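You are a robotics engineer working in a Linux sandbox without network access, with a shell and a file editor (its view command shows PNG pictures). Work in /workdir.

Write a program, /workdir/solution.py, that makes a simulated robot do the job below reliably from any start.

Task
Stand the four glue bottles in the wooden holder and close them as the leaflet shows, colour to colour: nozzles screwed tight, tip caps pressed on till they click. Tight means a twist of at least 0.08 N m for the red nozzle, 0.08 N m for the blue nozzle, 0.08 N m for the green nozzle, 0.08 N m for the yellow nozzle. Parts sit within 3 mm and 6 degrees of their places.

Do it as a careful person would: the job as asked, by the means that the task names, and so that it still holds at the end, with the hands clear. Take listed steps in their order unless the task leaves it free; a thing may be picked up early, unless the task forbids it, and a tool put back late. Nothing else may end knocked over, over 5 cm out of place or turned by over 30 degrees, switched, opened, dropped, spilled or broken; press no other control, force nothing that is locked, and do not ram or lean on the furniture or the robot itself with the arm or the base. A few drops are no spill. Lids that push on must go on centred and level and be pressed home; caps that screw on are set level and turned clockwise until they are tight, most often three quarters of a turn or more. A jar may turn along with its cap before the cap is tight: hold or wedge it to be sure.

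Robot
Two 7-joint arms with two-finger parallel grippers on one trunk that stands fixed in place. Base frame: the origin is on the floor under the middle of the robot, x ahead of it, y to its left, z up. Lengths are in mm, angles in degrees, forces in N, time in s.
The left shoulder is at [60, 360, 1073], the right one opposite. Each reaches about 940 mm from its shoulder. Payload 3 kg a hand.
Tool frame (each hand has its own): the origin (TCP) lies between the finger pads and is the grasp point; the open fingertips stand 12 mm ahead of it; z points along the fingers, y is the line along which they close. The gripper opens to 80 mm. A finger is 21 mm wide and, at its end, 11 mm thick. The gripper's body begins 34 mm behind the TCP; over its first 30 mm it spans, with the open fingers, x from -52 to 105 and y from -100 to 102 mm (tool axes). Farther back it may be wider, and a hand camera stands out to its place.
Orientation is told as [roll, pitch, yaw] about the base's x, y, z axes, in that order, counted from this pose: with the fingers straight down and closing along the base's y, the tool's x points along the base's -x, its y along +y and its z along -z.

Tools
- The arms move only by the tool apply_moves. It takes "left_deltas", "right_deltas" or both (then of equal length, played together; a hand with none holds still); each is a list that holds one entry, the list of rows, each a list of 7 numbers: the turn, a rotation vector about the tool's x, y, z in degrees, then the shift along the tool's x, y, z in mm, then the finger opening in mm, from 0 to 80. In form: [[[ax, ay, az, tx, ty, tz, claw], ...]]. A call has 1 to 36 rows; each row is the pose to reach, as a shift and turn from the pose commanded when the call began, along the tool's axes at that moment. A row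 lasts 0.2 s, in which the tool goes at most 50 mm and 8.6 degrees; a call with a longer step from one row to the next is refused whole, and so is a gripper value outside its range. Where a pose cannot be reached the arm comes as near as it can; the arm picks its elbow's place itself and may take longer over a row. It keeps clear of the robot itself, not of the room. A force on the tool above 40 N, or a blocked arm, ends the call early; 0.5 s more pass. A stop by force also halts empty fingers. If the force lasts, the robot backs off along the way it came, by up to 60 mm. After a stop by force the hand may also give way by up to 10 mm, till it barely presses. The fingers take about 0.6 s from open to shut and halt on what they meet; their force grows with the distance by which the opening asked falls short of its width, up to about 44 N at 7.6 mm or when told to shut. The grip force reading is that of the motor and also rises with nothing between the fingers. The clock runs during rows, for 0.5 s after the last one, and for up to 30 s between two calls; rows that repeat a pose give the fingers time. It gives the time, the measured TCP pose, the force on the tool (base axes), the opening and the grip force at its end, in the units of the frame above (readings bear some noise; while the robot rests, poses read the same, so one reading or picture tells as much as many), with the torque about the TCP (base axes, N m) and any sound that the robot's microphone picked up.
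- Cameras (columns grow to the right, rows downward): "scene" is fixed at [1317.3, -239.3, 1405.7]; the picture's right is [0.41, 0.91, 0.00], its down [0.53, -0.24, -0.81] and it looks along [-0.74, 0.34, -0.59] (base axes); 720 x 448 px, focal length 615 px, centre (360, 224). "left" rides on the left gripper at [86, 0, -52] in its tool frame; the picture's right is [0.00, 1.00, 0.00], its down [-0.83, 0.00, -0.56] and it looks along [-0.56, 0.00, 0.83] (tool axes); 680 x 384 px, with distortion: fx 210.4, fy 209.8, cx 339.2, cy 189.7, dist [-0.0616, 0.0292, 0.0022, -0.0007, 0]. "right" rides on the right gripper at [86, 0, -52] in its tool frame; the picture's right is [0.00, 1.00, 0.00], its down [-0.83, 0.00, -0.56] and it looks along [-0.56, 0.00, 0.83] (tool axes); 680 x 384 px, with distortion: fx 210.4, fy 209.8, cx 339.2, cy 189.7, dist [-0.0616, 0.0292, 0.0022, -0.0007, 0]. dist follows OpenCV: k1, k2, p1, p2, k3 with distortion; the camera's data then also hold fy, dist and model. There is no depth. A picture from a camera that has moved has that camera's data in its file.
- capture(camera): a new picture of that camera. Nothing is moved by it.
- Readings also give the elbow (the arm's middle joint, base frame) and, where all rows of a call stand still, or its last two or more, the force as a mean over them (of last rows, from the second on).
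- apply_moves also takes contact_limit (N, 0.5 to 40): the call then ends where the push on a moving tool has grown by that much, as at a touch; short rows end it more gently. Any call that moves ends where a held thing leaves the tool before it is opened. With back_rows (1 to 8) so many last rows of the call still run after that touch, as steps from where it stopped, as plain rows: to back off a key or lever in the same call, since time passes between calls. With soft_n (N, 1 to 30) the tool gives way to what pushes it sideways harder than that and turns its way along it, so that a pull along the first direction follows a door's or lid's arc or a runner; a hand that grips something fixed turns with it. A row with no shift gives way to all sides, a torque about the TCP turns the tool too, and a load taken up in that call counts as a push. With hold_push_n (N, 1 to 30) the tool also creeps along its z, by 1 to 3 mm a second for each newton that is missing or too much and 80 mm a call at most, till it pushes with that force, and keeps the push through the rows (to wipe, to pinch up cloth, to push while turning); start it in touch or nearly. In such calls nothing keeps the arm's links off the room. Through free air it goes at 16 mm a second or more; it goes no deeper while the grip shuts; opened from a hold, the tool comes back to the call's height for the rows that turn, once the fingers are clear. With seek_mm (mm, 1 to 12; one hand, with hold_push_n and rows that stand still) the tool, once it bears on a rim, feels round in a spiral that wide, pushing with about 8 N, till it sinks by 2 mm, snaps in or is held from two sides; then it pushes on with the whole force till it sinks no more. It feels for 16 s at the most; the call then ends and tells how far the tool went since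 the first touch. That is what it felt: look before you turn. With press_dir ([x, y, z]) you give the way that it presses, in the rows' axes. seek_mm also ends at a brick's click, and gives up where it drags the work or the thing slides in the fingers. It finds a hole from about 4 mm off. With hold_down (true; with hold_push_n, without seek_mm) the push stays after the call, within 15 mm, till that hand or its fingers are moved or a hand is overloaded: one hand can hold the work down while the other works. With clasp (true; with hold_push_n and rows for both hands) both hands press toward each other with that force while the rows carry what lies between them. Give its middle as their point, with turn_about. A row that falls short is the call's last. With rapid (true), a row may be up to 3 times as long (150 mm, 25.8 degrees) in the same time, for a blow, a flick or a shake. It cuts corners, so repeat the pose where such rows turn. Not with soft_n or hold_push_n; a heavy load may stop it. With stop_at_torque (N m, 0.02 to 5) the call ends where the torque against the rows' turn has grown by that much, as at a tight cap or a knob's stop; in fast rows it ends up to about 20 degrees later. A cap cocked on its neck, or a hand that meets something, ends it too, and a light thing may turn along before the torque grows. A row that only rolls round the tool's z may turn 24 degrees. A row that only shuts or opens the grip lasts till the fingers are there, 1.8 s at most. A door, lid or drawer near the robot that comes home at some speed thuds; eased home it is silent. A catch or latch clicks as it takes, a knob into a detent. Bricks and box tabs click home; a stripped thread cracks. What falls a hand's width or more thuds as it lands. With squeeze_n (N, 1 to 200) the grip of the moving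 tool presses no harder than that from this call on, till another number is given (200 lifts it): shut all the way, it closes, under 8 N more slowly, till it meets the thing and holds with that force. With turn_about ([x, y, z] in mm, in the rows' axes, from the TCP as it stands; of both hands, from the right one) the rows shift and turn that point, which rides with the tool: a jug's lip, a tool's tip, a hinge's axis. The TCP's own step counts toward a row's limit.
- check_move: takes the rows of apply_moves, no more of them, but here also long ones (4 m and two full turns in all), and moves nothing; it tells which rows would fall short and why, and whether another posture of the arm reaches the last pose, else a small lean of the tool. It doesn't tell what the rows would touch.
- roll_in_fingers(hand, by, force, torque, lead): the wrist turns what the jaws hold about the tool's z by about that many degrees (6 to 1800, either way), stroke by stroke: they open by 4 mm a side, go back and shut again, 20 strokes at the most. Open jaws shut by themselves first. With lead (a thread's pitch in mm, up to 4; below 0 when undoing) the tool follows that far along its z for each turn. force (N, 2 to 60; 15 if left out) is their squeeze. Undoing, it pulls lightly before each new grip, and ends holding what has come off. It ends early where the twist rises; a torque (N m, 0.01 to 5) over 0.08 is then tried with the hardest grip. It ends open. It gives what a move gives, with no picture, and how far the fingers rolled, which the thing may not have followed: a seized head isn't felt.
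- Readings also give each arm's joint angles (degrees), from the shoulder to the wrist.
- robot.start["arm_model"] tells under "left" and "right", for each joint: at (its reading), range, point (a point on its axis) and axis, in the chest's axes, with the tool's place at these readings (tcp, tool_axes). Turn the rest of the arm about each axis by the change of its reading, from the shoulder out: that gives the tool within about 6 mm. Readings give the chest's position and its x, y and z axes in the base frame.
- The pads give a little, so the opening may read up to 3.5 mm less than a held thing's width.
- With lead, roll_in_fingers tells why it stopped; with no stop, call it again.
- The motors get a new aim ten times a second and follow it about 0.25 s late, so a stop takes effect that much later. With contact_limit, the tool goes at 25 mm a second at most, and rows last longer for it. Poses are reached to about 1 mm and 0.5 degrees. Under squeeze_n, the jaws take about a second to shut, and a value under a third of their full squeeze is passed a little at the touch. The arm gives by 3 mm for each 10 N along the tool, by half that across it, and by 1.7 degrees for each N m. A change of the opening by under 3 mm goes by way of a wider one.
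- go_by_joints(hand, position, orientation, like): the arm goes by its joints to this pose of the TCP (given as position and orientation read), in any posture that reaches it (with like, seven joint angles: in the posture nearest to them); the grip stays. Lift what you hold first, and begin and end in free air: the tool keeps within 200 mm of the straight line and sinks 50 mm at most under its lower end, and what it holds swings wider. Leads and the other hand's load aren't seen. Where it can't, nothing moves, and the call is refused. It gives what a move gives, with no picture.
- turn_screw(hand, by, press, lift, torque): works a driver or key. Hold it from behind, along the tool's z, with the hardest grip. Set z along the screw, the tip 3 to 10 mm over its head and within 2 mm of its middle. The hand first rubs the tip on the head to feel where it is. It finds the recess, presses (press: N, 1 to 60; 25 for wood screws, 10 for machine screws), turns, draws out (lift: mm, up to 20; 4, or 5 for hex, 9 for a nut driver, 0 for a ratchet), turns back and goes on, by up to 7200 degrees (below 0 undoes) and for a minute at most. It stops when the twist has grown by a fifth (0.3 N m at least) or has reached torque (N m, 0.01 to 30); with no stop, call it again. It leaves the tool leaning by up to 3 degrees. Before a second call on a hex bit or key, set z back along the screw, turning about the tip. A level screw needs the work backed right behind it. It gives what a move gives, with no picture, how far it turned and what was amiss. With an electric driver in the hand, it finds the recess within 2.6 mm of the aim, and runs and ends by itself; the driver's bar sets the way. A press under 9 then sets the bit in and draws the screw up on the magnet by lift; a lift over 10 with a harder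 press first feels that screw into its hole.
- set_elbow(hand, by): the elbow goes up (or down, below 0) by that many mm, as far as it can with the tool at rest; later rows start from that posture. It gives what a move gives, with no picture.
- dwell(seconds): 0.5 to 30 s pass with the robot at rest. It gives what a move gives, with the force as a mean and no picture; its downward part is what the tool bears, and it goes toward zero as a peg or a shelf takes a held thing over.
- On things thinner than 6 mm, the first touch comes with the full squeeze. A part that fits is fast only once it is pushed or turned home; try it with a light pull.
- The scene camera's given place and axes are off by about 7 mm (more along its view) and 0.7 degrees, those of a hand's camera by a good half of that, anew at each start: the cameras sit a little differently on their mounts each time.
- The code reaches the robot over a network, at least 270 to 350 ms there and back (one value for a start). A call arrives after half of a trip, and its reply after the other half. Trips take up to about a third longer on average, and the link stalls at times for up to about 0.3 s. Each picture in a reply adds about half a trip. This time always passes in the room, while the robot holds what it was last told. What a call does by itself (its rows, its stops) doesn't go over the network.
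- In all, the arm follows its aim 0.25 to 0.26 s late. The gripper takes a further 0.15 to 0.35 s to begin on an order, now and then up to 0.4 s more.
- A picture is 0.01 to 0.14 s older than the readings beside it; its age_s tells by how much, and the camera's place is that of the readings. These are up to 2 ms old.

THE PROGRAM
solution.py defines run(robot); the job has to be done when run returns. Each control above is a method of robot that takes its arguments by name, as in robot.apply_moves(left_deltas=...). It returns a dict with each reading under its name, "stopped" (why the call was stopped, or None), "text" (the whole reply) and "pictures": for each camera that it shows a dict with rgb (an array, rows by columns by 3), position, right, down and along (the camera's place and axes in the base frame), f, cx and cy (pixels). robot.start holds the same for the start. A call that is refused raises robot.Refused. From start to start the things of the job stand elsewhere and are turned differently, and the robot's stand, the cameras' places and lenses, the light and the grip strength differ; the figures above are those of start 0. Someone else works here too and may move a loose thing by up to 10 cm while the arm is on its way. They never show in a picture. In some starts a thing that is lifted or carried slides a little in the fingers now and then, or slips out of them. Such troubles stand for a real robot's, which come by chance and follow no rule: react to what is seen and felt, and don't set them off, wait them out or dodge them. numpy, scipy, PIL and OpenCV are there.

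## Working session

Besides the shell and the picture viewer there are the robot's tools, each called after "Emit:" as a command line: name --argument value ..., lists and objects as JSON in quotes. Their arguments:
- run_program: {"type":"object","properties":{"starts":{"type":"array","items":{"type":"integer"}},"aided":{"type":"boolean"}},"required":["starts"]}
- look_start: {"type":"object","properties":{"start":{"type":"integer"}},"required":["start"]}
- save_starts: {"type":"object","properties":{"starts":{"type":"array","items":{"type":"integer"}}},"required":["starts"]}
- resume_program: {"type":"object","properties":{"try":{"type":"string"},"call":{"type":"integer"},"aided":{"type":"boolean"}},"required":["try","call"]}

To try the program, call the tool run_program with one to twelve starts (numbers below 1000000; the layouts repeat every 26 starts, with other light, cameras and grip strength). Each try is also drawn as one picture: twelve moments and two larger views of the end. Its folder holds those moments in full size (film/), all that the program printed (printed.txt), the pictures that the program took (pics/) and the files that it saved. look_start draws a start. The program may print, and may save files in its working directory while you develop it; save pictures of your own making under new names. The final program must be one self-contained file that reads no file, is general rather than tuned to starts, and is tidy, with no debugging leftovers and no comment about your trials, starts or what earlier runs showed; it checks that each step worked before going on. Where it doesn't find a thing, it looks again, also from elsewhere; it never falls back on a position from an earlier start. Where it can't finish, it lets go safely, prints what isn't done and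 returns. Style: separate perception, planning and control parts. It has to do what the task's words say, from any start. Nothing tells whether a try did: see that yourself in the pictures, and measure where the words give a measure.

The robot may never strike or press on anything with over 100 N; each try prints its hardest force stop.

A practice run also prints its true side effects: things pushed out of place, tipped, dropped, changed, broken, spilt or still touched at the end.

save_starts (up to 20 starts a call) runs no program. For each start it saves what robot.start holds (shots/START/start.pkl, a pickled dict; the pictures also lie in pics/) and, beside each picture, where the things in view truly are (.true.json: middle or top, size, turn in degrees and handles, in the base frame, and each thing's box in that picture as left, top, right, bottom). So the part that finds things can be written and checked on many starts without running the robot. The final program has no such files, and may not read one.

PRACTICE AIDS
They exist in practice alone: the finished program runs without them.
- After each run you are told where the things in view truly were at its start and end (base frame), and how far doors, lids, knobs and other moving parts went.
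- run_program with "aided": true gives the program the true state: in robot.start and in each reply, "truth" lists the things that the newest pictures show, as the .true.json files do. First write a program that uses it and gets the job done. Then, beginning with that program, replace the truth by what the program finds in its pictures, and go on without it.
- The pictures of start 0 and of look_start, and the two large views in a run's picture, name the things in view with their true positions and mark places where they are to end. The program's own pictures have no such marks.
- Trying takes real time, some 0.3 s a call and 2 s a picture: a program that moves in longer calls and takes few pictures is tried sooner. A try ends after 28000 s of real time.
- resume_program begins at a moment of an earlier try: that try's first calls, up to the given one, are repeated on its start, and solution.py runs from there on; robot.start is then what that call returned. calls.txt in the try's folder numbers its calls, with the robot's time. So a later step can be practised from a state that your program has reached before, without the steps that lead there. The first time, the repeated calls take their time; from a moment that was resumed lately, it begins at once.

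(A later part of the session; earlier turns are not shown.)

```bash
cd /workdir; cat src/i_plan.py src/g_room.py
```

```text
# ======================================================================================================================
# Planning: room for the hand, grasps and routes
# ======================================================================================================================

GRIP_HEIGHT = {BOTTLE: 78.0, NOZZLE: 14.5, CAP: 16.0}
GRIP_GAP = 15.0
TILTS = (0, 8, -8, 15, -15, 20, -20, 25, 30, 35, 40, 48)
# The palm, its upper part, the block behind it and the camera, as boxes in the tool's frame.
HAND_BOXES = (((-22, -100, -56), (22, 102, -34)), ((-32, -102, -140), (32, 102, -56)),
              ((-53, -20, -98), (-22, 20, -43)), ((22, -20, -100), (107, 20, -42)))


@lru_cache(maxsize=None)
def hand_points(opening):
    """Points all over the hand's surface, in the tool's frame."""
    points = [circle(48.0, 30) + z * UP for z in range(-280, -90, 10)]
    for low, high in HAND_BOXES:
        axes = [np.linspace(a, b, (b - a) // 8 + 2) for a, b in zip(low, high)]
        grid = np.stack(np.meshgrid(*axes), -1).reshape(-1, 3)
        points.append(grid[((grid == low) | (grid == high)).any(1)])
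    for solid in finger_solids(opening):
        points += [np.linspace(a, b, 5) for a, b in itertools.combinations(solid.corners, 2)]
    return np.unique(np.vstack(points).round(), axis=0)


class Room:
    """What the hand has to stay clear of. Each solid reaches down to the table, so the way up is always free."""

    def __init__(self, solids, table):
        self.table = table
        self.solids = [solid.down_to(table) for solid in solids]
        self.bounds = [(solid.corners.min(0), solid.corners.max(0)) for solid in self.solids]

    def clearance(self, points, radius=0.0):
        """The gap, up to 20 mm, between the nearest solid and balls round the points."""
        gap, low, high = 20.0 + radius, points.min(0), points.max(0)
        for solid, (start, end) in zip(self.solids, self.bounds):
            if (start - gap < high).all() and (end + gap > low).all():
                gap = solid.distance(points[((points > start - gap) & (points < end + gap)).all(1)]).min(initial=gap)
        return float(gap - radius)


@dataclass
class Grasp:
    pose: HandPose
    width: float
    cost: float

    @property
    def opening(self):
        return float(min(round(self.width + GRIP_GAP), 80))


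def grasps(part, table):
    """The ways to take the part from above with a level closing line that is square to its axis."""
    frame, size = part.frame, part.shape.size
    if part.shape is BOTTLE:
        lines = [(heading(frame.R[:, k]), size[k], 1.5 * (k == 0)) for k in (1, 0) if abs(frame.R[2, k]) < 0.3]
    elif abs(frame.R[2, 2]) > 0.97:
        lines = [(yaw, size[0], 0.0) for yaw in range(0, 180, 15)]
    else:
        lines = [(heading(frame.R[:, 2]) + 90, size[0], 0.0)]
    point = frame((0.0, 0.0, GRIP_HEIGHT[part.shape]))
    for (line, width, cost), side, tilt in itertools.product(lines, (-90, 90), TILTS):
        lowest = table + 2.5 + 12 * np.cos(np.radians(tilt)) + 9 * abs(np.sin(np.radians(tilt)))
        yield Grasp(HandPose(point, line + side, tilt).at_height(max(point[2], lowest)), width, cost + 0.04 * abs(tilt))


def holding(held, seat, yaw):
    """The hand's pose at this yaw that stands the held part (its frame in the tool's) upright on the seat."""
    pose = HandPose(np.zeros(3), yaw, float(np.degrees(np.arctan2(held.R[0, 2], -held.R[2, 2]))))
    return pose.shifted(seat.p - pose.frame(held.p))


def placing_yaws(shape, held, seat):
    if shape is not BOTTLE:
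        return np.arange(0.0, 360.0, 30.0) + seat.yaw
    return seat.yaw - (holding(held, seat, 0.0).frame @ held).yaw + np.array([0.0, 180.0])


class Planner:
    """Chooses how one part is taken and set down."""

    def __init__(self, scene, part, solids=None):
        self.scene, self.part = scene, part
        base = scene.base(part) if part.shape is CAP and solids is None else None
        self.room = Room((solids or scene.solids(part, base)) + scene.boards, scene.table)
        self.heaps = Room(scene.heaps, scene.table)
        self.base = Room(base.solids if base else [], scene.table)

    def pose_cost(self, chain, pose, opening, held=None):
        """How tight and how strained the pose is; infinite if the hand does not fit or the arm does not reach."""
        hand = hand_points(opening)
        points = pose.frame(hand)
        gap = self.room.clearance(points)
        if min(gap, self.base.clearance(points), points[:, 2].min() - self.scene.table) < 1.5:
            return np.inf
        if held and min(solid.distance(held.inverse(hand[hand[:, 2] > -60])).min() for solid in self.part.shape.solids) < 2:
            return np.inf
        joints = chain.solve(pose)
        if chain.spare(joints) < 0:
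            return np.inf
        balls = chain.wrist_balls(joints)
        gap = min(gap, self.room.clearance(balls, WRIST_RADIUS), balls[:, 2].min() - WRIST_RADIUS - self.scene.table)
        return np.inf if gap < 1.5 else (3 * ramp(gap, 15.0, 0.0) ** 2 + 3 * ramp(chain.spare(joints), 30.0, 0.0) ** 2
                                         + 2 * ramp(self.heaps.clearance(points), 8.0, -8.0))

    def placing(self, chain, held, opening, seats, yaw):
        """The cheapest way (cost, seat, yaw) to stand the held part on one of the seats, coming from this yaw."""
        best = (np.inf, None, None)
        for number, seat in enumerate(seats):
            options = [chain.wound(holding(held, seat, other)) for other in placing_yaws(self.part.shape, held, seat)]
            for pose in sorted(options, key=lambda pose: abs(pose.yaw - yaw)):
                cost = 0.1 * number + 0.002 * abs(pose.yaw - yaw) + 0.02 * abs(pose.tilt)
                if cost < best[0] and abs(pose.tilt) < 75:
                    cost += self.pose_cost(chain, pose, opening, held)
                    best = min(best, (cost, seat, pose.yaw), key=lambda option: option[0])
        return best

    def carrying(self, arms, seats):
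        """The cheapest way (cost, arm, grasp) to get the part onto one of the seats. The first arm is preferred."""
        best, placings = (np.inf, None, None), {}
        for grasp in sorted(grasps(self.part, self.scene.table), key=lambda grasp: grasp.cost):
            held = grasp.pose.frame.inverse @ self.part.frame
            for number, arm in enumerate(arms):
                pose = arm.chain.wound(grasp.pose)
                way = (arm, *(held.R if self.part.shape is BOTTLE else held.R[:, 2]).round(1).ravel())
                cost = grasp.cost + 0.4 * number + 0.001 * abs(pose.yaw - arm.pose.yaw)
                if cost + placings.get(way, 0.0) < best[0]:
                    cost += self.pose_cost(arm.chain, pose, grasp.opening, held)
                    if seats is not None and cost < best[0] and way not in placings:
                        placings[way] = self.placing(arm.chain, held, grasp.opening, seats, pose.yaw)[0]
                    best = min(best, (cost + placings.get(way, 0.0), arm, grasp), key=lambda option: option[0])
        return best

    def from_above(self, arms, point, opening):
        """The arm and the upright pose that suit work at this point best, or None."""
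        options = [(0.4 * number + 0.004 * abs(wrist + 45), arm,
                    HandPose(point, arm.chain.azimuth(point) + arm.chain.sense * wrist))
                   for number, arm in enumerate(arms) for wrist in range(-150, 61, 35)]
        costs = [cost + self.pose_cost(arm.chain, pose, opening) for cost, arm, pose in options]
        return options[int(np.argmin(costs))][1:] if min(costs) < np.inf else None

    def free_seats(self):
        """Places on the bare table among those where parts have stood: roomy ones near the robot first."""
        holder, corners = self.scene.holder, self.scene.standing_room
        spots = np.array([(a + b) / 2 for a, b in itertools.combinations_with_replacement(corners + [holder.frame.p], 2)])
        spots = np.array([spot for spot in spots
                          if min(room.clearance((spot + 3 * UP)[None], 32.0) for room in (self.room, self.heaps)) > 10])
        seats = []
        for spot in sorted(spots, key=lambda spot: np.linalg.norm(spot[:2] - (450.0, 0.0)) - 4 * min(
                solid.distance(spot + 3 * UP).clip(0, 80) for solid in holder.solids + self.scene.boards)):
            if len(seats) < 5 and all(np.linalg.norm(seat.p - spot) > 40 for seat in seats):
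                seats.append(Frame.upright(*spot[:2], self.scene.table, holder.frame.yaw + 90))
        return seats


def later_cost(scene, arms, part):
    """How hard it will be to grasp a loose part when its turn comes and the holder is full."""
    solids = scene.holder.solids
    for other in scene.parts.values():
        stage = SHAPES.index(other.shape) - SHAPES.index(part.shape)
        if other is not part:
            solids += [solid.at(scene.home(other)) for solid in other.shape.solids] if stage <= 0 else other.solids
    return Planner(scene, part, solids).carrying(arms, None)[0]


def route(scene, chain, start, goal, load=()):
    """Poses that lead from the start to the goal over all that stands on the table; load is what the hand carries."""
    points = np.vstack([hand_points(80.0)[::5], (0.0, 0.0, 15.0), *load])
    goal = chain.wound(goal)
    steps = int(max(np.linalg.norm(goal.p - start.p) / 120, abs(goal.yaw - start.yaw) / 40, abs(goal.tilt - start.tilt) / 20)) + 1
    poses = [start.towards(goal, share) for share in np.linspace(0, 1, steps + 1)]
    top = max(solid.corners[:, 2].max() for solid in scene.solids())
    height = top + 22 + max(-(points @ pose.frame.R.T)[:, 2].min() for pose in poses)
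    poses = [pose.at_height(max(pose.p[2], height)) for pose in poses]
    boards = Room(scene.boards, scene.table)
    anchor = chain.shoulder + 450.0 * unit((scene.holder.frame.p - chain.shoulder) * (1, 1, 0))
    for number in range(1, steps):
        for share in np.linspace(0, 1, 8):
            pose = poses[number].shifted(share * (anchor - poses[number].p) * (1, 1, 0))
            if chain.ease(pose) > 3 and boards.clearance(pose.frame(points)) > 15:
                poses[number] = pose
                break
    return [pose for pose, last in zip(poses + [goal], [start] + poses)
            if np.linalg.norm(pose.p - last.p) + abs(pose.yaw - last.yaw) + abs(pose.tilt - last.tilt) > 1e-6] or [goal]


def viewing_poses(scene, chain, point):
    """Hand poses, clear of everything, from which a place on the table is seen from different sides."""
    boards = Room(scene.boards, scene.table)
    for wrist, height in ((0, 210), (-170, 190), (-85, 230), (80, 200), (-40, 280), (-130, 280)):
        yaw = chain.azimuth(point) + chain.sense * wrist
        pose = chain.nearest_easy(HandPose(point * (1, 1, 0) + (scene.table + height) * UP, yaw, 10.0))
        if pose and boards.clearance(pose.frame(hand_points(80.0))) > 15:
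            yield pose


# ======================================================================================================================
# Perception: whatever else stands on the table
# ======================================================================================================================

BOARD_HEIGHT = 400.0


def textured_points(views):
    """Points in space, from features that two pictures show alike."""
    sift, found = cv2.SIFT_create(1500, contrastThreshold=0.02), []
    for view in views:
        grey = cv2.cvtColor(view.rgb, cv2.COLOR_RGB2GRAY)
        keys, descriptors = sift.detectAndCompute(grey, (view.open_mask > 0).astype(np.uint8))
        if len(keys) > 1:
            found.append((view.camera.p, view.rays([key.pt for key in keys]), descriptors))
    points = [np.zeros((0, 3))]
    for (eye, rays, descriptors), (other_eye, other_rays, other_descriptors) in itertools.combinations(found, 2):
        pairs = np.array([(best.queryIdx, best.trainIdx) for best, second
                          in cv2.BFMatcher().knnMatch(descriptors, other_descriptors, k=2)
                          if best.distance < 0.8 * second.distance], int).reshape(-1, 2)
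        a, b = rays[pairs[:, 0]], other_rays[pairs[:, 1]]
        across = np.cross(a, b)
        sine = np.linalg.norm(across, axis=1) + 1e-9
        reach, other_reach = ((np.cross(other_eye - eye, ray) * across).sum(1) / sine ** 2 for ray in (b, a))
        gap = np.abs(across @ (other_eye - eye)) / sine
        good = (sine > 0.15) & (np.minimum(reach, other_reach) > 60) & (gap < 0.003 * (reach + other_reach))
        points.append((eye + reach[:, None] * a)[good])
    return np.vstack(points)


def standing_boards(points, table):
    """Solids under the flat, upright or leaning things that many of the points lie on, such as the leaflet."""
    chance, boards = np.random.default_rng(0), []
    points = points[(points[:, 2] > table + 20) & (points[:, 2] < table + BOARD_HEIGHT)]
    while len(points) >= 40:
        corners = points[chance.integers(len(points), size=(600, 3))]
        normals = unit(np.cross(corners[:, 1] - corners[:, 0], corners[:, 2] - corners[:, 0]))
        near = np.abs(normals @ points.T - (normals * corners[:, 0]).sum(1)[:, None]) < 4.0
        near = near[(near.sum(1) * (np.abs(normals[:, 2]) < 0.8) * normals.any(1)).argmax()]
        if near.sum() < 40:
            break
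        middle = points[near].mean(0)
        normal = np.linalg.svd(points[near] - middle, full_matrices=False)[2][2]
        along = unit(np.cross(normal, UP))
        slope = np.cross(along, normal)
        ends = np.percentile((points[near] - middle) @ along, (1, 99)) + (-120.0, 120.0)
        levels = (table, table + BOARD_HEIGHT)
        boards.append(Solid.around([middle + end * along + (level - middle[2]) / slope[2] * slope + side * normal
                                    for end in ends for level in levels for side in (-3.0, 3.0)]).down_to(table))
        points = points[boards[-1].distance(points) > 15]
    return boards


def low_heaps(points, table):
    """Solids round the clusters of points that lie a little over the table."""
    points = points[(points[:, 2] > table + 7) & (points[:, 2] < table + 40)]
    count, labels = connected_components(cdist(points, points) < 30)
    heaps = []
    for cluster in (points[labels == label] for label in range(count)):
        if len(cluster) >= 4 and np.ptp(cluster, axis=0).max() > 15:
            top = (cluster[:, None] + circle(14.0, 8)).reshape(-1, 3) * (1, 1, 0) + (np.median(cluster[:, 2]) + 3) * UP
            heaps.append(Solid.around(np.vstack([top, top * (1, 1, 0) + table * UP])))
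    return heaps


# ======================================================================================================================
# Perception: what is known of the whole scene
# ======================================================================================================================

class Scene:
    """The holder, the twelve parts and the things that only have to be kept clear of."""

    def __init__(self, holder, views):
        self.holder, self.table = holder, holder.table
        self.parts = {(shape, colour): Part(shape, colour) for shape in SHAPES for colour in holder.order}
        self.boards, self.heaps = [], []
        for part in self.parts.values():
            self.find(part, views, holder.frame.p, 480.0)
        self.standing_room = [part.frame.p for part in self.parts.values() if part.frame]
        points = textured_points(views)
        points = points[np.linalg.norm(points - holder.frame.p, axis=1) < 700]
        for solid in self.solids():
            points = points[solid.distance(points) > 12]
        self.boards = standing_boards(points, self.table)
        for board in self.boards:
            points = points[board.distance(points) > 15]
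        self.heaps = low_heaps(points, self.table)

    def solids(self, *without):
        """The holder and the parts whose places are known."""
        return self.holder.solids + [solid for part in self.parts.values() if part not in without for solid in part.solids]

    def base(self, part):
        """The part that this one goes on; None for a bottle."""
        return None if part.shape is BOTTLE else self.parts[SHAPES[SHAPES.index(part.shape) - 1], part.colour]

    def seat(self, part, heights):
        """The part's frame at one of the heights RIM, SET or HOME over what it goes on."""
        under = self.base(part).frame if self.base(part) else self.holder.pocket(part.colour)
        return Frame.upright(*under((0.0, 0.0, heights[part.shape])), under.yaw)

    def home(self, part):
        """The part's frame when the job is done."""
        height = sum(HOME[shape] for shape in SHAPES[:SHAPES.index(part.shape) + 1])
        return self.holder.pocket(part.colour).shifted(height * UP)

    def refit(self, part, frame, views, shift, rise=0.0, lean=0.0, reaches=(6.0, 4.0, 2.5, 1.5)):
        """Fits the part to the views; shift and rise (mm) and lean (degrees) are how far it may be from the frame."""
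        upright = frame.lean < 5
        spread = (shift, shift, rise, lean, lean, 2 * shift * (part.shape is BOTTLE or not upright))
        return fit_model(part, frame, views, spread, self.solids(part), reaches, Frame.upright(*frame.p))

    def find(self, part, views, near, radius, fallen=False):
        """Searches the views for the part round a place, and notes where it is if it shows clearly."""
        postures = [np.eye(3)] + [turn(*how) for how in FALLEN[part.shape] if fallen]
        best, solids = (0.0, None), self.solids(part)
        for axes in postures:
            frame, score = search(part, resting(part.shape, axes, self.table), views, solids,
                                  lambda spots: np.linalg.norm((spots - near)[:, :2], axis=1) < radius)
            if score > 0.35:
                fit = self.refit(part, frame, views, 4.0)
                if fit.agreement > 0.45 and score + fit.agreement > best[0]:
                    best = score + fit.agreement, fit.frame
        if best[1]:
            part.frame = best[1]
        return best[1] is not None

    def confirm(self, part, view):
        """Whether the part is about where it was; if so, its place is made exact."""
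        fit = self.refit(part, part.frame, [view], 1.5 if part.placed else 4.0)
        if fit.agreement > 0.45:
            part.frame = fit.frame
        return fit.agreement > 0.45

    def measure_seat(self, part, view):
        """Where the part is to be set, measured afresh in the view; None if what it goes on does not show there."""
        base = self.base(part)
        if base is None:
            fit = fit_model(self.holder, self.holder.frame, [view], (0.7, 0.7, 0, 0, 0, 0.2), self.solids()[2:], (2.5, 1.5))
            return Holder(fit.frame, self.holder.order).pocket(part.colour) if fit.agreement > 0.3 else None
        return self.seat(part, SET) if self.measure_stack(base, view) else None

    def measure_stack(self, part, view):
        """Measures a part on its seat together with those under it. Tells whether it is there."""
        base = self.base(part)
        if base:
            if not self.measure_stack(base, view) and base.shape is BOTTLE and not base.done:
                return False
            part.frame = self.seat(part, HOME).shifted(self.proud(part) * UP)
        fit = self.refit(part, part.frame, [view], 0.5 if base else 1.2, 3.0 if base else 0.0)
        if fit.agreement > 0.4:
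            part.frame = fit.frame
        return fit.agreement > 0.4

    def proud(self, part):
        """How far the part stands over its home."""
        return float(part.frame.p[2] - self.seat(part, HOME).p[2])

    def follow_moved(self, view):
        """Looks for loose parts that the view shows to be gone from their places."""
        for part in self.parts.values():
            if part.frame and not part.placed and np.linalg.norm(part.frame.p - view.camera.p) < 330:
                solids, frame = self.solids(part), part.frame
                if (view.shows(frame(part.shape.template[0][:70]), solids).mean() > 0.7
                        and likeness(part, frame.p[None], frame.R[None], [view], solids)[0] < 0.1):
                    self.find(part, [view], frame.p, 130.0)

    def in_hand(self, part, held, view):
        """The part's frame in the tool's, measured in the view; None if it does not show between the fingers."""
        best, pivot = None, view.tool
        starts = [(0, 0, 0)] + list(itertools.product((0, -7, 7), (0, 7, -5, 14), (0, -15, 15, -30, 30)))[1:]
        for x, z, pitch in starts:
            guess = pivot @ Frame.step((x, 0, z, 0, pitch, 0)) @ held
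            fit = fit_model(part, guess, [view], (4.0, 0.7, 2.0, 0.3, 5.0, 0.5), (), (8.0, 5.0, 3.0, 2.0, 1.5), pivot)
            if best is None or fit.agreement > best.agreement:
                best = fit
            if best.agreement > 0.7:
                break
        return view.tool.inverse @ best.frame if best.agreement > 0.45 else None
```

```bash
cd /workdir; cat src/b_view.py src/c_edges.py src/e_shapes.py src/f_search.py
```

```text
# ======================================================================================================================
# Perception: cameras and pictures
# ======================================================================================================================

# Hue, the hue distances at which membership is full and nil, and the saturations at which it is nil and full.
HUES = {"red": (0, 9, 15, 0.30, 0.42), "blue": (222, 15, 25, 0.26, 0.38), "green": (130, 28, 42, 0.16, 0.27),
        "yellow": (50, 9, 15, 0.32, 0.45), "wood": (25, 9, 15, 0.12, 0.22)}
# Mixes of red, green and blue that fall where a surface of that kind ends.
CHANNELS = {"red": (1.0, -1.0, 0.0), "blue": (-0.8, -0.2, 1.0), "green": (-0.9, 1.0, -0.1),
            "yellow": (0.2, 0.8, -1.0), "wood": (1.0, 0.0, -1.0), "dark": (-0.5, -0.35, -0.15),
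            "any": (0.0, 0.0, 0.0)}


def white_balanced(rgb):
    """Scales red and blue so that the commonest near-grey of the brighter half becomes grey."""
    pixels = cv2.GaussianBlur(rgb, (0, 0), 1.0)[::4, ::4].reshape(-1, 3).astype(np.float32) + 1
    brightness = pixels.mean(1)
    pixels = pixels[(brightness >= np.percentile(brightness, 40)) & (pixels.min(1) < 250)]
    tint, cast = np.log(pixels[:, [0, 2]] / pixels[:, [1]]), np.zeros(2)
    for spread in (0.2, 0.12, 0.08, 0.06):
        weight = np.exp(-((tint - cast) ** 2).sum(1) / (2 * spread ** 2))
        cast = np.clip(weight @ tint / (weight.sum() + 1e-9), -0.2, 0.2)
    return (rgb * np.exp([-cast[0], 0.0, -cast[1]]) / 255).astype(np.float32)


def sample(image, uv, method=cv2.INTER_LINEAR):
    """The image's values at any array of pixel positions; zero outside."""
    flat = np.clip(uv.reshape(-1, 2), -9, 9999).astype(np.float32)
    count, width = len(flat), 1024
    grid = np.zeros((count // width + 1, width, 2), np.float32)
    grid.reshape(-1, 2)[:count] = flat
    values = cv2.remap(image, grid, None, method)
    return values.reshape((-1,) + image.shape[2:])[:count].reshape(uv.shape[:-1] + image.shape[2:])


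class Mount:
    """Where a camera sits on its hand: the place that the robot gives for it, and the error of that place."""

    def __init__(self, picture, tool):
        axes = np.array([picture["right"], picture["down"], picture["along"]], float).T
        self.given = tool.inverse @ Frame(np.array(picture["position"], float), Rotation.from_matrix(axes).as_matrix())
        self.error = Frame.step(np.zeros(6))


class View:
    """One picture, with the pose and the opening of the hand that took it."""

    def __init__(self, picture, mount, tool, opening):
        self.mount, self.tool, self.opening = mount, tool, opening
        self.focal = np.array([picture["f"], picture.get("fy", picture["f"])], float)
        self.centre = np.array([picture["cx"], picture["cy"]], float) - 0.5
        self.distortion = np.array(picture.get("dist", np.zeros(5)), float)
        self.rgb = np.ascontiguousarray(picture["rgb"])

    @property
    def camera(self):
        return self.tool @ self.mount.given @ self.mount.error

    def project(self, points, camera=None):
        camera = camera or self.camera
        local = (points - camera.p) @ camera.R
        depth = np.maximum(local[..., 2], 1e-3)
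        x, y = np.clip(local[..., 0] / depth, -4, 4), np.clip(local[..., 1] / depth, -4, 4)
        k1, k2, p1, p2, k3 = self.distortion
        r2 = x * x + y * y
        radial = 1 + r2 * (k1 + r2 * (k2 + r2 * k3))
        bent = np.stack([x * radial + 2 * p1 * x * y + p2 * (r2 + 2 * x * x),
                         y * radial + 2 * p2 * x * y + p1 * (r2 + 2 * y * y)], -1)
        return bent * self.focal + self.centre

    def rays(self, uv):
        lens = np.array([[self.focal[0], 0, self.centre[0]], [0, self.focal[1], self.centre[1]], [0, 0, 1]])
        flat = cv2.undistortPointsIter(np.array(uv, float).reshape(-1, 1, 2), lens, self.distortion, None, None,
                                       (cv2.TERM_CRITERIA_COUNT, 20, 0)).reshape(-1, 2)
        return unit(np.c_[flat, np.ones(len(flat))] @ self.camera.R.T)

    @cached_property
    def image(self):
        return white_balanced(self.rgb)

    @cached_property
    def hsv(self):
        return cv2.cvtColor(cv2.GaussianBlur(self.image, (0, 0), 0.6), cv2.COLOR_RGB2HSV)

    @cached_property
    def colour(self):
        """For each colour, how much each pixel belongs to it."""
        hue, saturation, value = cv2.split(self.hsv)
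        return {name: (ramp(np.abs(wrap(hue - middle)), nil, full) * ramp(saturation, pale, rich)
                       * ramp(value, 0.04, 0.08)).astype(np.float32)
                for name, (middle, full, nil, pale, rich) in HUES.items()}

    @cached_property
    def slopes(self):
        smooth = cv2.GaussianBlur(self.image, (0, 0), 0.6)
        return [cv2.Scharr(smooth, -1, dx, 1 - dx, scale=1 / 32) for dx in (1, 0)]

    def blobs(self, colour):
        """The middles of the patches of one colour."""
        _, _, stats, middles = cv2.connectedComponentsWithStats((self.colour[colour] > 0.5).astype(np.uint8))
        return middles[1:][stats[1:, cv2.CC_STAT_AREA] >= 6]

    @cached_property
    def fingers(self):
        return [solid.at(self.tool) for solid in finger_solids(self.opening)]

    @cached_property
    def frame_mask(self):
        """1 but for the picture's border and the strip that the palm takes up."""
        palm = self.project(self.tool(np.linspace((21.0, -100.0, -34.0), (21.0, 100.0, -34.0), 21)))
        mask = np.zeros(self.rgb.shape[:2], np.float32)
        mask[3:min(int(palm[:, 1].min()), len(mask) - 3), 3:-3] = 1
        return mask

    @cached_property
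    def open_mask(self):
        """1 where the picture shows neither palm nor fingers."""
        mask = self.frame_mask.copy()
        for solid in self.fingers:
            cv2.fillConvexPoly(mask, cv2.convexHull(self.project(solid.corners).round().astype(np.int32)), 0)
        return mask

    def shows(self, points, solids=()):
        """Which of these points are in the picture and not behind the fingers or the solids."""
        shown = sample(self.frame_mask, self.project(points)) > 0.99
        for solid in (*self.fingers, *solids):
            shown[shown] = ~solid.hides(points[shown], self.camera.p, 0.8)
        return shown

# ======================================================================================================================
# Perception: fitting models to edges
# ======================================================================================================================

@dataclass
class Edges:
    """Points on a model's edges, the edges' directions, the ways out of the surface, and the channel of each."""
    points: np.ndarray
    along: np.ndarray
    outward: np.ndarray
    channel: np.ndarray

    @staticmethod
    def of(points, along, outward, channel):
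        points = np.asarray(points, float).reshape(-1, 3)
        return Edges(points, *(np.broadcast_to(np.asarray(v, float), points.shape) for v in (along, outward, channel)))

    @staticmethod
    def line(start, end, outward, channel, count):
        start, end = np.array(start, float), np.array(end, float)
        share = np.linspace(0.15, 0.85, count)[:, None]
        return Edges.of(start + share * (end - start), unit(end - start), outward, channel)

    @staticmethod
    def join(pieces):
        return Edges(*(np.vstack([getattr(piece, name) for piece in pieces])
                       for name in ("points", "along", "outward", "channel")))

    def __getitem__(self, chosen):
        return Edges(self.points[chosen], self.along[chosen], self.outward[chosen], self.channel[chosen])


@dataclass
class Trace:
    """Where the edges of a model were found in one picture."""
    view: View
    points: np.ndarray
    found: np.ndarray
    normals: np.ndarray
    weights: np.ndarray
    sought: int

    def misses(self, frame, camera=None):
        """The distances in pixels, across the edges, between the model at this frame and what was found."""
        return ((self.view.project(frame(self.points), camera) - self.found) * self.normals).sum(1)


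def trace_edges(view, model, frame, reach, solids=()):
    """Looks for each edge point of the model within reach (pixels) of where it is expected."""
    edges = model.edges(frame.inverse(view.camera.p))
    uv = view.project(frame(edges.points))
    spaced = np.unique(np.floor(uv / 2) @ (1.0, 1e4), return_index=True)[1]
    shown = spaced[view.shows(frame(edges.points[spaced]), solids)]
    edges, uv = edges[shown], uv[shown]
    along = unit(view.project(frame(edges.points + 0.05 * edges.along)) - uv)
    normals = along[:, ::-1] * (1, -1)
    outward = view.project(frame(edges.points + 0.05 * edges.outward)) - uv
    normals *= np.where((normals * outward).sum(1) < 0, -1, 1)[:, None]
    steps = np.arange(-reach - 0.5, reach + 0.51, 0.5)
    probes = uv[:, None] + steps[:, None] * normals[:, None]
    slope = sum(sample(image, probes, cv2.INTER_CUBIC) * normals[:, None, [k]] for k, image in enumerate(view.slopes))
    response = np.where(edges.channel.any(1)[:, None], -(slope * edges.channel[:, None]).sum(2),
                        np.linalg.norm(slope, axis=2) * 0.6)
    before, middle, after = response[:, :-2], response[:, 1:-1], response[:, 2:]
    peaks = np.where((middle >= before) & (middle > after), middle, 0.0)
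    rows = np.arange(len(uv))
    best = (peaks * np.exp(-0.5 * (steps[1:-1] / reach) ** 2)).argmax(1)
    a, b, c = before[rows, best], middle[rows, best], after[rows, best]
    offset = steps[1:-1][best] + 0.25 * (a - c) / np.minimum(a - 2 * b + c, -1e-9)
    weights = ramp(peaks[rows, best], 0.008, 0.035)
    good = weights > 0
    return Trace(view, edges.points[good], (uv + offset[:, None] * normals)[good], normals[good], weights[good],
                 len(uv))


def solve_robustly(misses, weights, spread, scale, start=None):
    """The parameters that make the misses small; spread is how far each parameter may be expected to stray."""
    values = np.zeros(len(spread)) if start is None else np.array(start, float)
    for _ in range(5):
        now = misses(values)
        slopes = np.stack([(misses(values + 0.01 * e) - now) / 0.01 for e in np.eye(len(values))], 1)
        trust = weights / (1 + (now / scale) ** 2) / 0.5 ** 2
        stiffness = slopes.T @ (slopes * trust[:, None]) + np.diag(spread ** -2.0)
        values = values - np.linalg.solve(stiffness, slopes.T @ (trust * now) + values / spread ** 2)
    return values


@dataclass
class Fit:
    """A fitted pose and the share of the visible edges that agree with it."""
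    frame: Frame
    agreement: float
    traces: list


def fit_model(model, frame, views, spread, solids=(), reaches=(4.0, 2.5, 1.5), pivot=None):
    """Moves the model onto its edges in the views. spread limits its shifts and turns along the pivot's axes."""
    spread, pivot = np.array(spread, float), pivot or frame
    free, local = spread > 0, pivot.inverse @ frame

    def placed(values):
        change = np.zeros(6)
        change[free] = values
        return pivot @ Frame.step(change) @ local

    def misses(values):
        moved = placed(values)
        return np.concatenate([trace.misses(moved) for trace in traces])

    values = np.zeros(free.sum())
    for reach in reaches:
        traces = [trace_edges(view, model, placed(values), reach, solids) for view in views]
        weights = np.concatenate([trace.weights for trace in traces])
        values = solve_robustly(misses, weights, spread[free], 0.3 * reach, values)
    agreement = (np.abs(misses(values)) < 0.8).sum() / max(sum(trace.sought for trace in traces), 12)
    return Fit(placed(values), float(agreement), traces)


# ======================================================================================================================
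# Perception: the shapes of the parts
# ======================================================================================================================

class Shape:
    """A part as a mesh of rings round its z axis, from the foot up, with some faces painted in its colour."""

    def __init__(self, kind, levels, spacing, painted, pieces):
        self.kind = kind
        coarse = np.array([np.c_[outline, np.full(len(outline), z)] for z, outline in levels])
        self.size = np.ptp(coarse, axis=(0, 1))
        self.solids = [Solid.around(coarse[list(piece), ::2].reshape(-1, 3)) for piece in pieces]
        rings = [coarse[0] * (1e-3, 1e-3, 1), coarse[0]]
        for low, high in zip(coarse, coarse[1:]):
            rings += list(np.linspace(low, high, int(np.linalg.norm(high - low, axis=1).mean() / spacing) + 2)[1:])
        rings = np.array(rings + [coarse[-1] * (1e-3, 1e-3, 1)])
        beside = np.roll(rings, -1, axis=1)
        across = np.cross(beside[1:] - rings[:-1], rings[1:] - beside[:-1]).reshape(-1, 3)
        self.middles = (rings[:-1] + rings[1:] + beside[:-1] + beside[1:]).reshape(-1, 3) / 4
        self.normals, self.areas = unit(across), np.linalg.norm(across, axis=1) / 2
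        self.paint = painted(self.middles)
        faces = np.arange(len(self.areas)).reshape(-1, rings.shape[1])
        starts = np.vstack([rings[1:-1].reshape(-1, 3), beside[:-1].reshape(-1, 3)])
        ends = np.vstack([beside[1:-1].reshape(-1, 3), beside[1:].reshape(-1, 3)])
        self.seams, self.seam_ways = (starts + ends) / 2, unit(ends - starts)
        self.seam_faces = (np.r_[faces[:-1].ravel(), faces.ravel()],
                           np.r_[faces[1:].ravel(), np.roll(faces, -1, axis=1).ravel()])

    def edges(self, eye, colour):
        """The outline and the borders of the paint, as seen from the eye."""
        facing = (unit(eye - self.middles) * self.normals).sum(1)
        first, second = self.seam_faces
        outline = (facing[first] > 0) != (facing[second] > 0)
        border = (np.minimum(facing[first], facing[second]) > 0.2) & (self.paint[first] != self.paint[second])
        inner = np.where(np.where(outline, facing[first] > 0, self.paint[first]), first, second)
        outward = np.where(outline[:, None], self.normals[first] + self.normals[second],
                           self.seams - self.middles[inner])
        edges = Edges(self.seams, self.seam_ways, unit(outward), self.paint[inner, None] * np.array(CHANNELS[colour]))
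        edges = edges[outline | border]
        for solid in self.solids:
            edges = edges[~solid.hides(edges.points, eye, -0.5)]
        return edges

    @cached_property
    def template(self):
        """Points, normals and kinds: 0 on the paint, 1 on the bare surface, 2 just off the paint's outline."""
        chance = np.random.default_rng(0)
        chosen = [chance.choice(np.nonzero(group)[0], count, p=self.areas[group] / self.areas[group].sum())
                  for group, count in ((self.paint, 70), (~self.paint, 30)) if group.any()]
        faces = np.concatenate(chosen)
        ways = unit(chance.normal(size=(70, 3)))
        paint = self.middles[self.paint]
        halo = paint[(ways @ paint.T).argmax(1)] + 4.0 * ways
        return (np.vstack([self.middles[faces], halo]), np.vstack([self.normals[faces], ways]),
                np.r_[~self.paint[faces], np.full(len(halo), 2)])


def round_shape(kind, profile, painted_up_to, pieces):
    levels = [(z, circle(radius, 32)[:, :2]) for z, radius in profile]
    return Shape(kind, levels, 3.0, lambda points: points[:, 2] <= painted_up_to, pieces)


def bottle_shape():
    half, power = np.array([28.5, 14.8]), 4.45
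    label, panel, band = (20.0, 10.0, 62.1), (16.6, 15.0, 30.7), (29.0, 66.2, 77.8)
    xs = np.r_[half[0] * np.cos(np.radians([0, 2, 8, 17, 28, 40, 52])) ** (2 / power), label[0], panel[0], 11.5, 5.5]
    quarter = np.c_[xs, half[1] * np.maximum(1 - (xs / half[0]) ** power, 0) ** (1 / power)]
    side = np.vstack([quarter, (0.0, half[1]), quarter[:0:-1] * (-1, 1)])
    body = np.vstack([side, -side])
    neck = unit(body / half)
    levels = [(0.0, body * (1 - 4.0 / half)), (1.2, body * (1 - 1.2 / half))]
    levels += [(z, body) for z in (4.0, label[1], *panel[1:], label[2], *band[1:], 81.0)]
    levels += [(81.0 + 9.3 * np.sin(a), np.cos(a) * body + (1 - np.cos(a)) * 12.4 * neck) for a in np.radians([30, 60, 90])]
    levels += [(94.6, 12.4 * neck), (94.7, 10.2 * neck), (106.0, 10.2 * neck)]

    def painted(points):
        x, z = np.abs(points[:, 0]), points[:, 2]
        within = [(x < reach) & (z > low) & (z < high) for reach, low, high in (label, panel, band)]
        return within[0] & ~within[1] | within[2]

    return Shape("bottle", levels, 7.0, painted, [(0, 2, 9, 11, 12), (14, 15)])


BOTTLE = bottle_shape()
NOZZLE = round_shape("nozzle", [(0.0, 14.35), (14.45, 14.3), (14.46, 5.2), (22.0, 5.05), (34.0, 1.7)], 14.46,
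                     [(0, 1), (2, 3, 4)])
CAP = round_shape("tip cap", [(0.0, 8.25), (14.0, 8.05), (22.4, 6.6), (24.7, 3.9)], 25.0, [(0, 1, 2, 3)])
SHAPES = (BOTTLE, NOZZLE, CAP)

# How each shape can lie when it has fallen over, as turns from upright.
FALLEN = {BOTTLE: (("x", 90), ("y", 90)), NOZZLE: (("y", 90), ("y", 123)), CAP: (("y", 90), ("y", 180))}
# Heights of a part's foot over the foot of what it goes on: at the first touch of a miss, set on, and home.
RIM = {BOTTLE: 30.0, NOZZLE: 106.0, CAP: 34.0}
SET = {BOTTLE: 0.0, NOZZLE: 102.0, CAP: 16.0}
HOME = {BOTTLE: 0.0, NOZZLE: 96.0, CAP: 15.0}
THREAD_LEAD = 3.0


def resting(shape, axes, level):
    """The frame of the shape with these axes that just touches the level."""
    return Frame((level - (shape.seams @ axes.T)[:, 2].min()) * UP, axes)


@dataclass(eq=False)
class Part:
    """One of the things to put together, and where it was last known to be."""
    shape: Shape
    colour: str
    frame: Frame = None
    placed: bool = False
    done: bool = False

    def __str__(self):
        return f"{self.colour} {self.shape.kind}"

    def edges(self, eye):
        return self.shape.edges(eye, self.colour)

    @property
    def solids(self):
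        return [solid.at(self.frame) for solid in self.shape.solids] if self.frame else []


# ======================================================================================================================
# Perception: searching for a part
# ======================================================================================================================

def likeness(part, places, axes, views, solids):
    """For each pose of the part, how well its colour fills its own paint in the views and stays off the rest."""
    points, normals, kinds = part.shape.template
    world = places[:, None] + points @ axes.transpose(0, 2, 1)
    normals = normals @ axes.transpose(0, 2, 1)
    middles = world[:, kinds == 0].mean(1)
    total, weight = np.zeros(len(places)), np.zeros(len(places))
    for view in views:
        sight = view.camera.p - middles
        facing = (normals @ unit(sight)[:, :, None])[..., 0]
        share = np.where(kinds == 2, 0.7 * (np.abs(facing) < 0.3), np.maximum(facing, 0.0))
        uv = view.project(world)
        seen = share * sample(view.open_mask, uv)
        coloured = seen * sample(view.colour[part.colour], uv)
        on, off = (coloured[:, group].sum(1) / (seen[:, group].sum(1) + 1e-6) for group in (kinds == 0, kinds > 0))
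        trust = (seen.sum(1) / share.sum(1)) ** 2 * np.minimum(1.0, 250.0 / np.linalg.norm(sight, axis=1)) ** 2
        trust *= view.shows(middles, solids)
        total, weight = total + trust * (on - off), weight + trust
    return total / (weight + 0.1)


def candidates(part, rest, views):
    """Places where the part, resting like this, would explain a patch of its colour in one of the views."""
    middle = rest(part.shape.middles[part.shape.paint].mean(0))
    spots = [np.zeros((0, 3))]
    for view in views:
        patches = view.blobs(part.colour)
        if len(patches):
            rays = view.rays(patches)
            rays = rays[rays[:, 2] < -0.3]
            spots.append(view.camera.p + rays * ((middle[2] - view.camera.p[2]) / rays[:, 2:]))
    spots = np.vstack(spots)
    return spots[np.unique(np.floor(spots[:, :2] / 5), axis=0, return_index=True)[1]], middle


def search(part, rest, views, solids, allowed):
    """The likeliest pose of the part, resting like this anywhere that is allowed, and its likeness."""
    spots, middle = candidates(part, rest, views)
    spots = spots[allowed(spots)]
    if not len(spots):
        return None, 0.0
    yaws = np.arange(0.0, 360.0, 45.0) if rest.lean > 5 else np.arange(0.0, 180.0, 30.0 if part.shape is BOTTLE else 180.0)
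    poses = np.array([(x, y, yaw) for x, y, _ in spots for yaw in yaws])
    chance = np.random.default_rng(0)
    scale = np.array([1.0, 1.0, 0.0]) * part.shape.size[0] / 6 + (0.0, 0.0, 15.0)
    for keep, spread in ((24, 1.0), (12, 0.6), (6, 0.3), (3, 0.15), (1, 0.0)):
        spins = turn("z", poses[:, 2:])
        places = np.c_[poses[:, :2], np.full(len(poses), middle[2])] + spins @ (rest.p - middle)
        scores = likeness(part, places, spins @ rest.R, views, solids)
        best = np.argsort(-scores)[:keep]
        poses = np.vstack([poses[best], np.repeat(poses[best], 10, 0) + spread * scale * chance.normal(size=(10 * len(best), 3))])
    return Frame(places[best[0]], spins[best[0]] @ rest.R), float(scores[best[0]])
```

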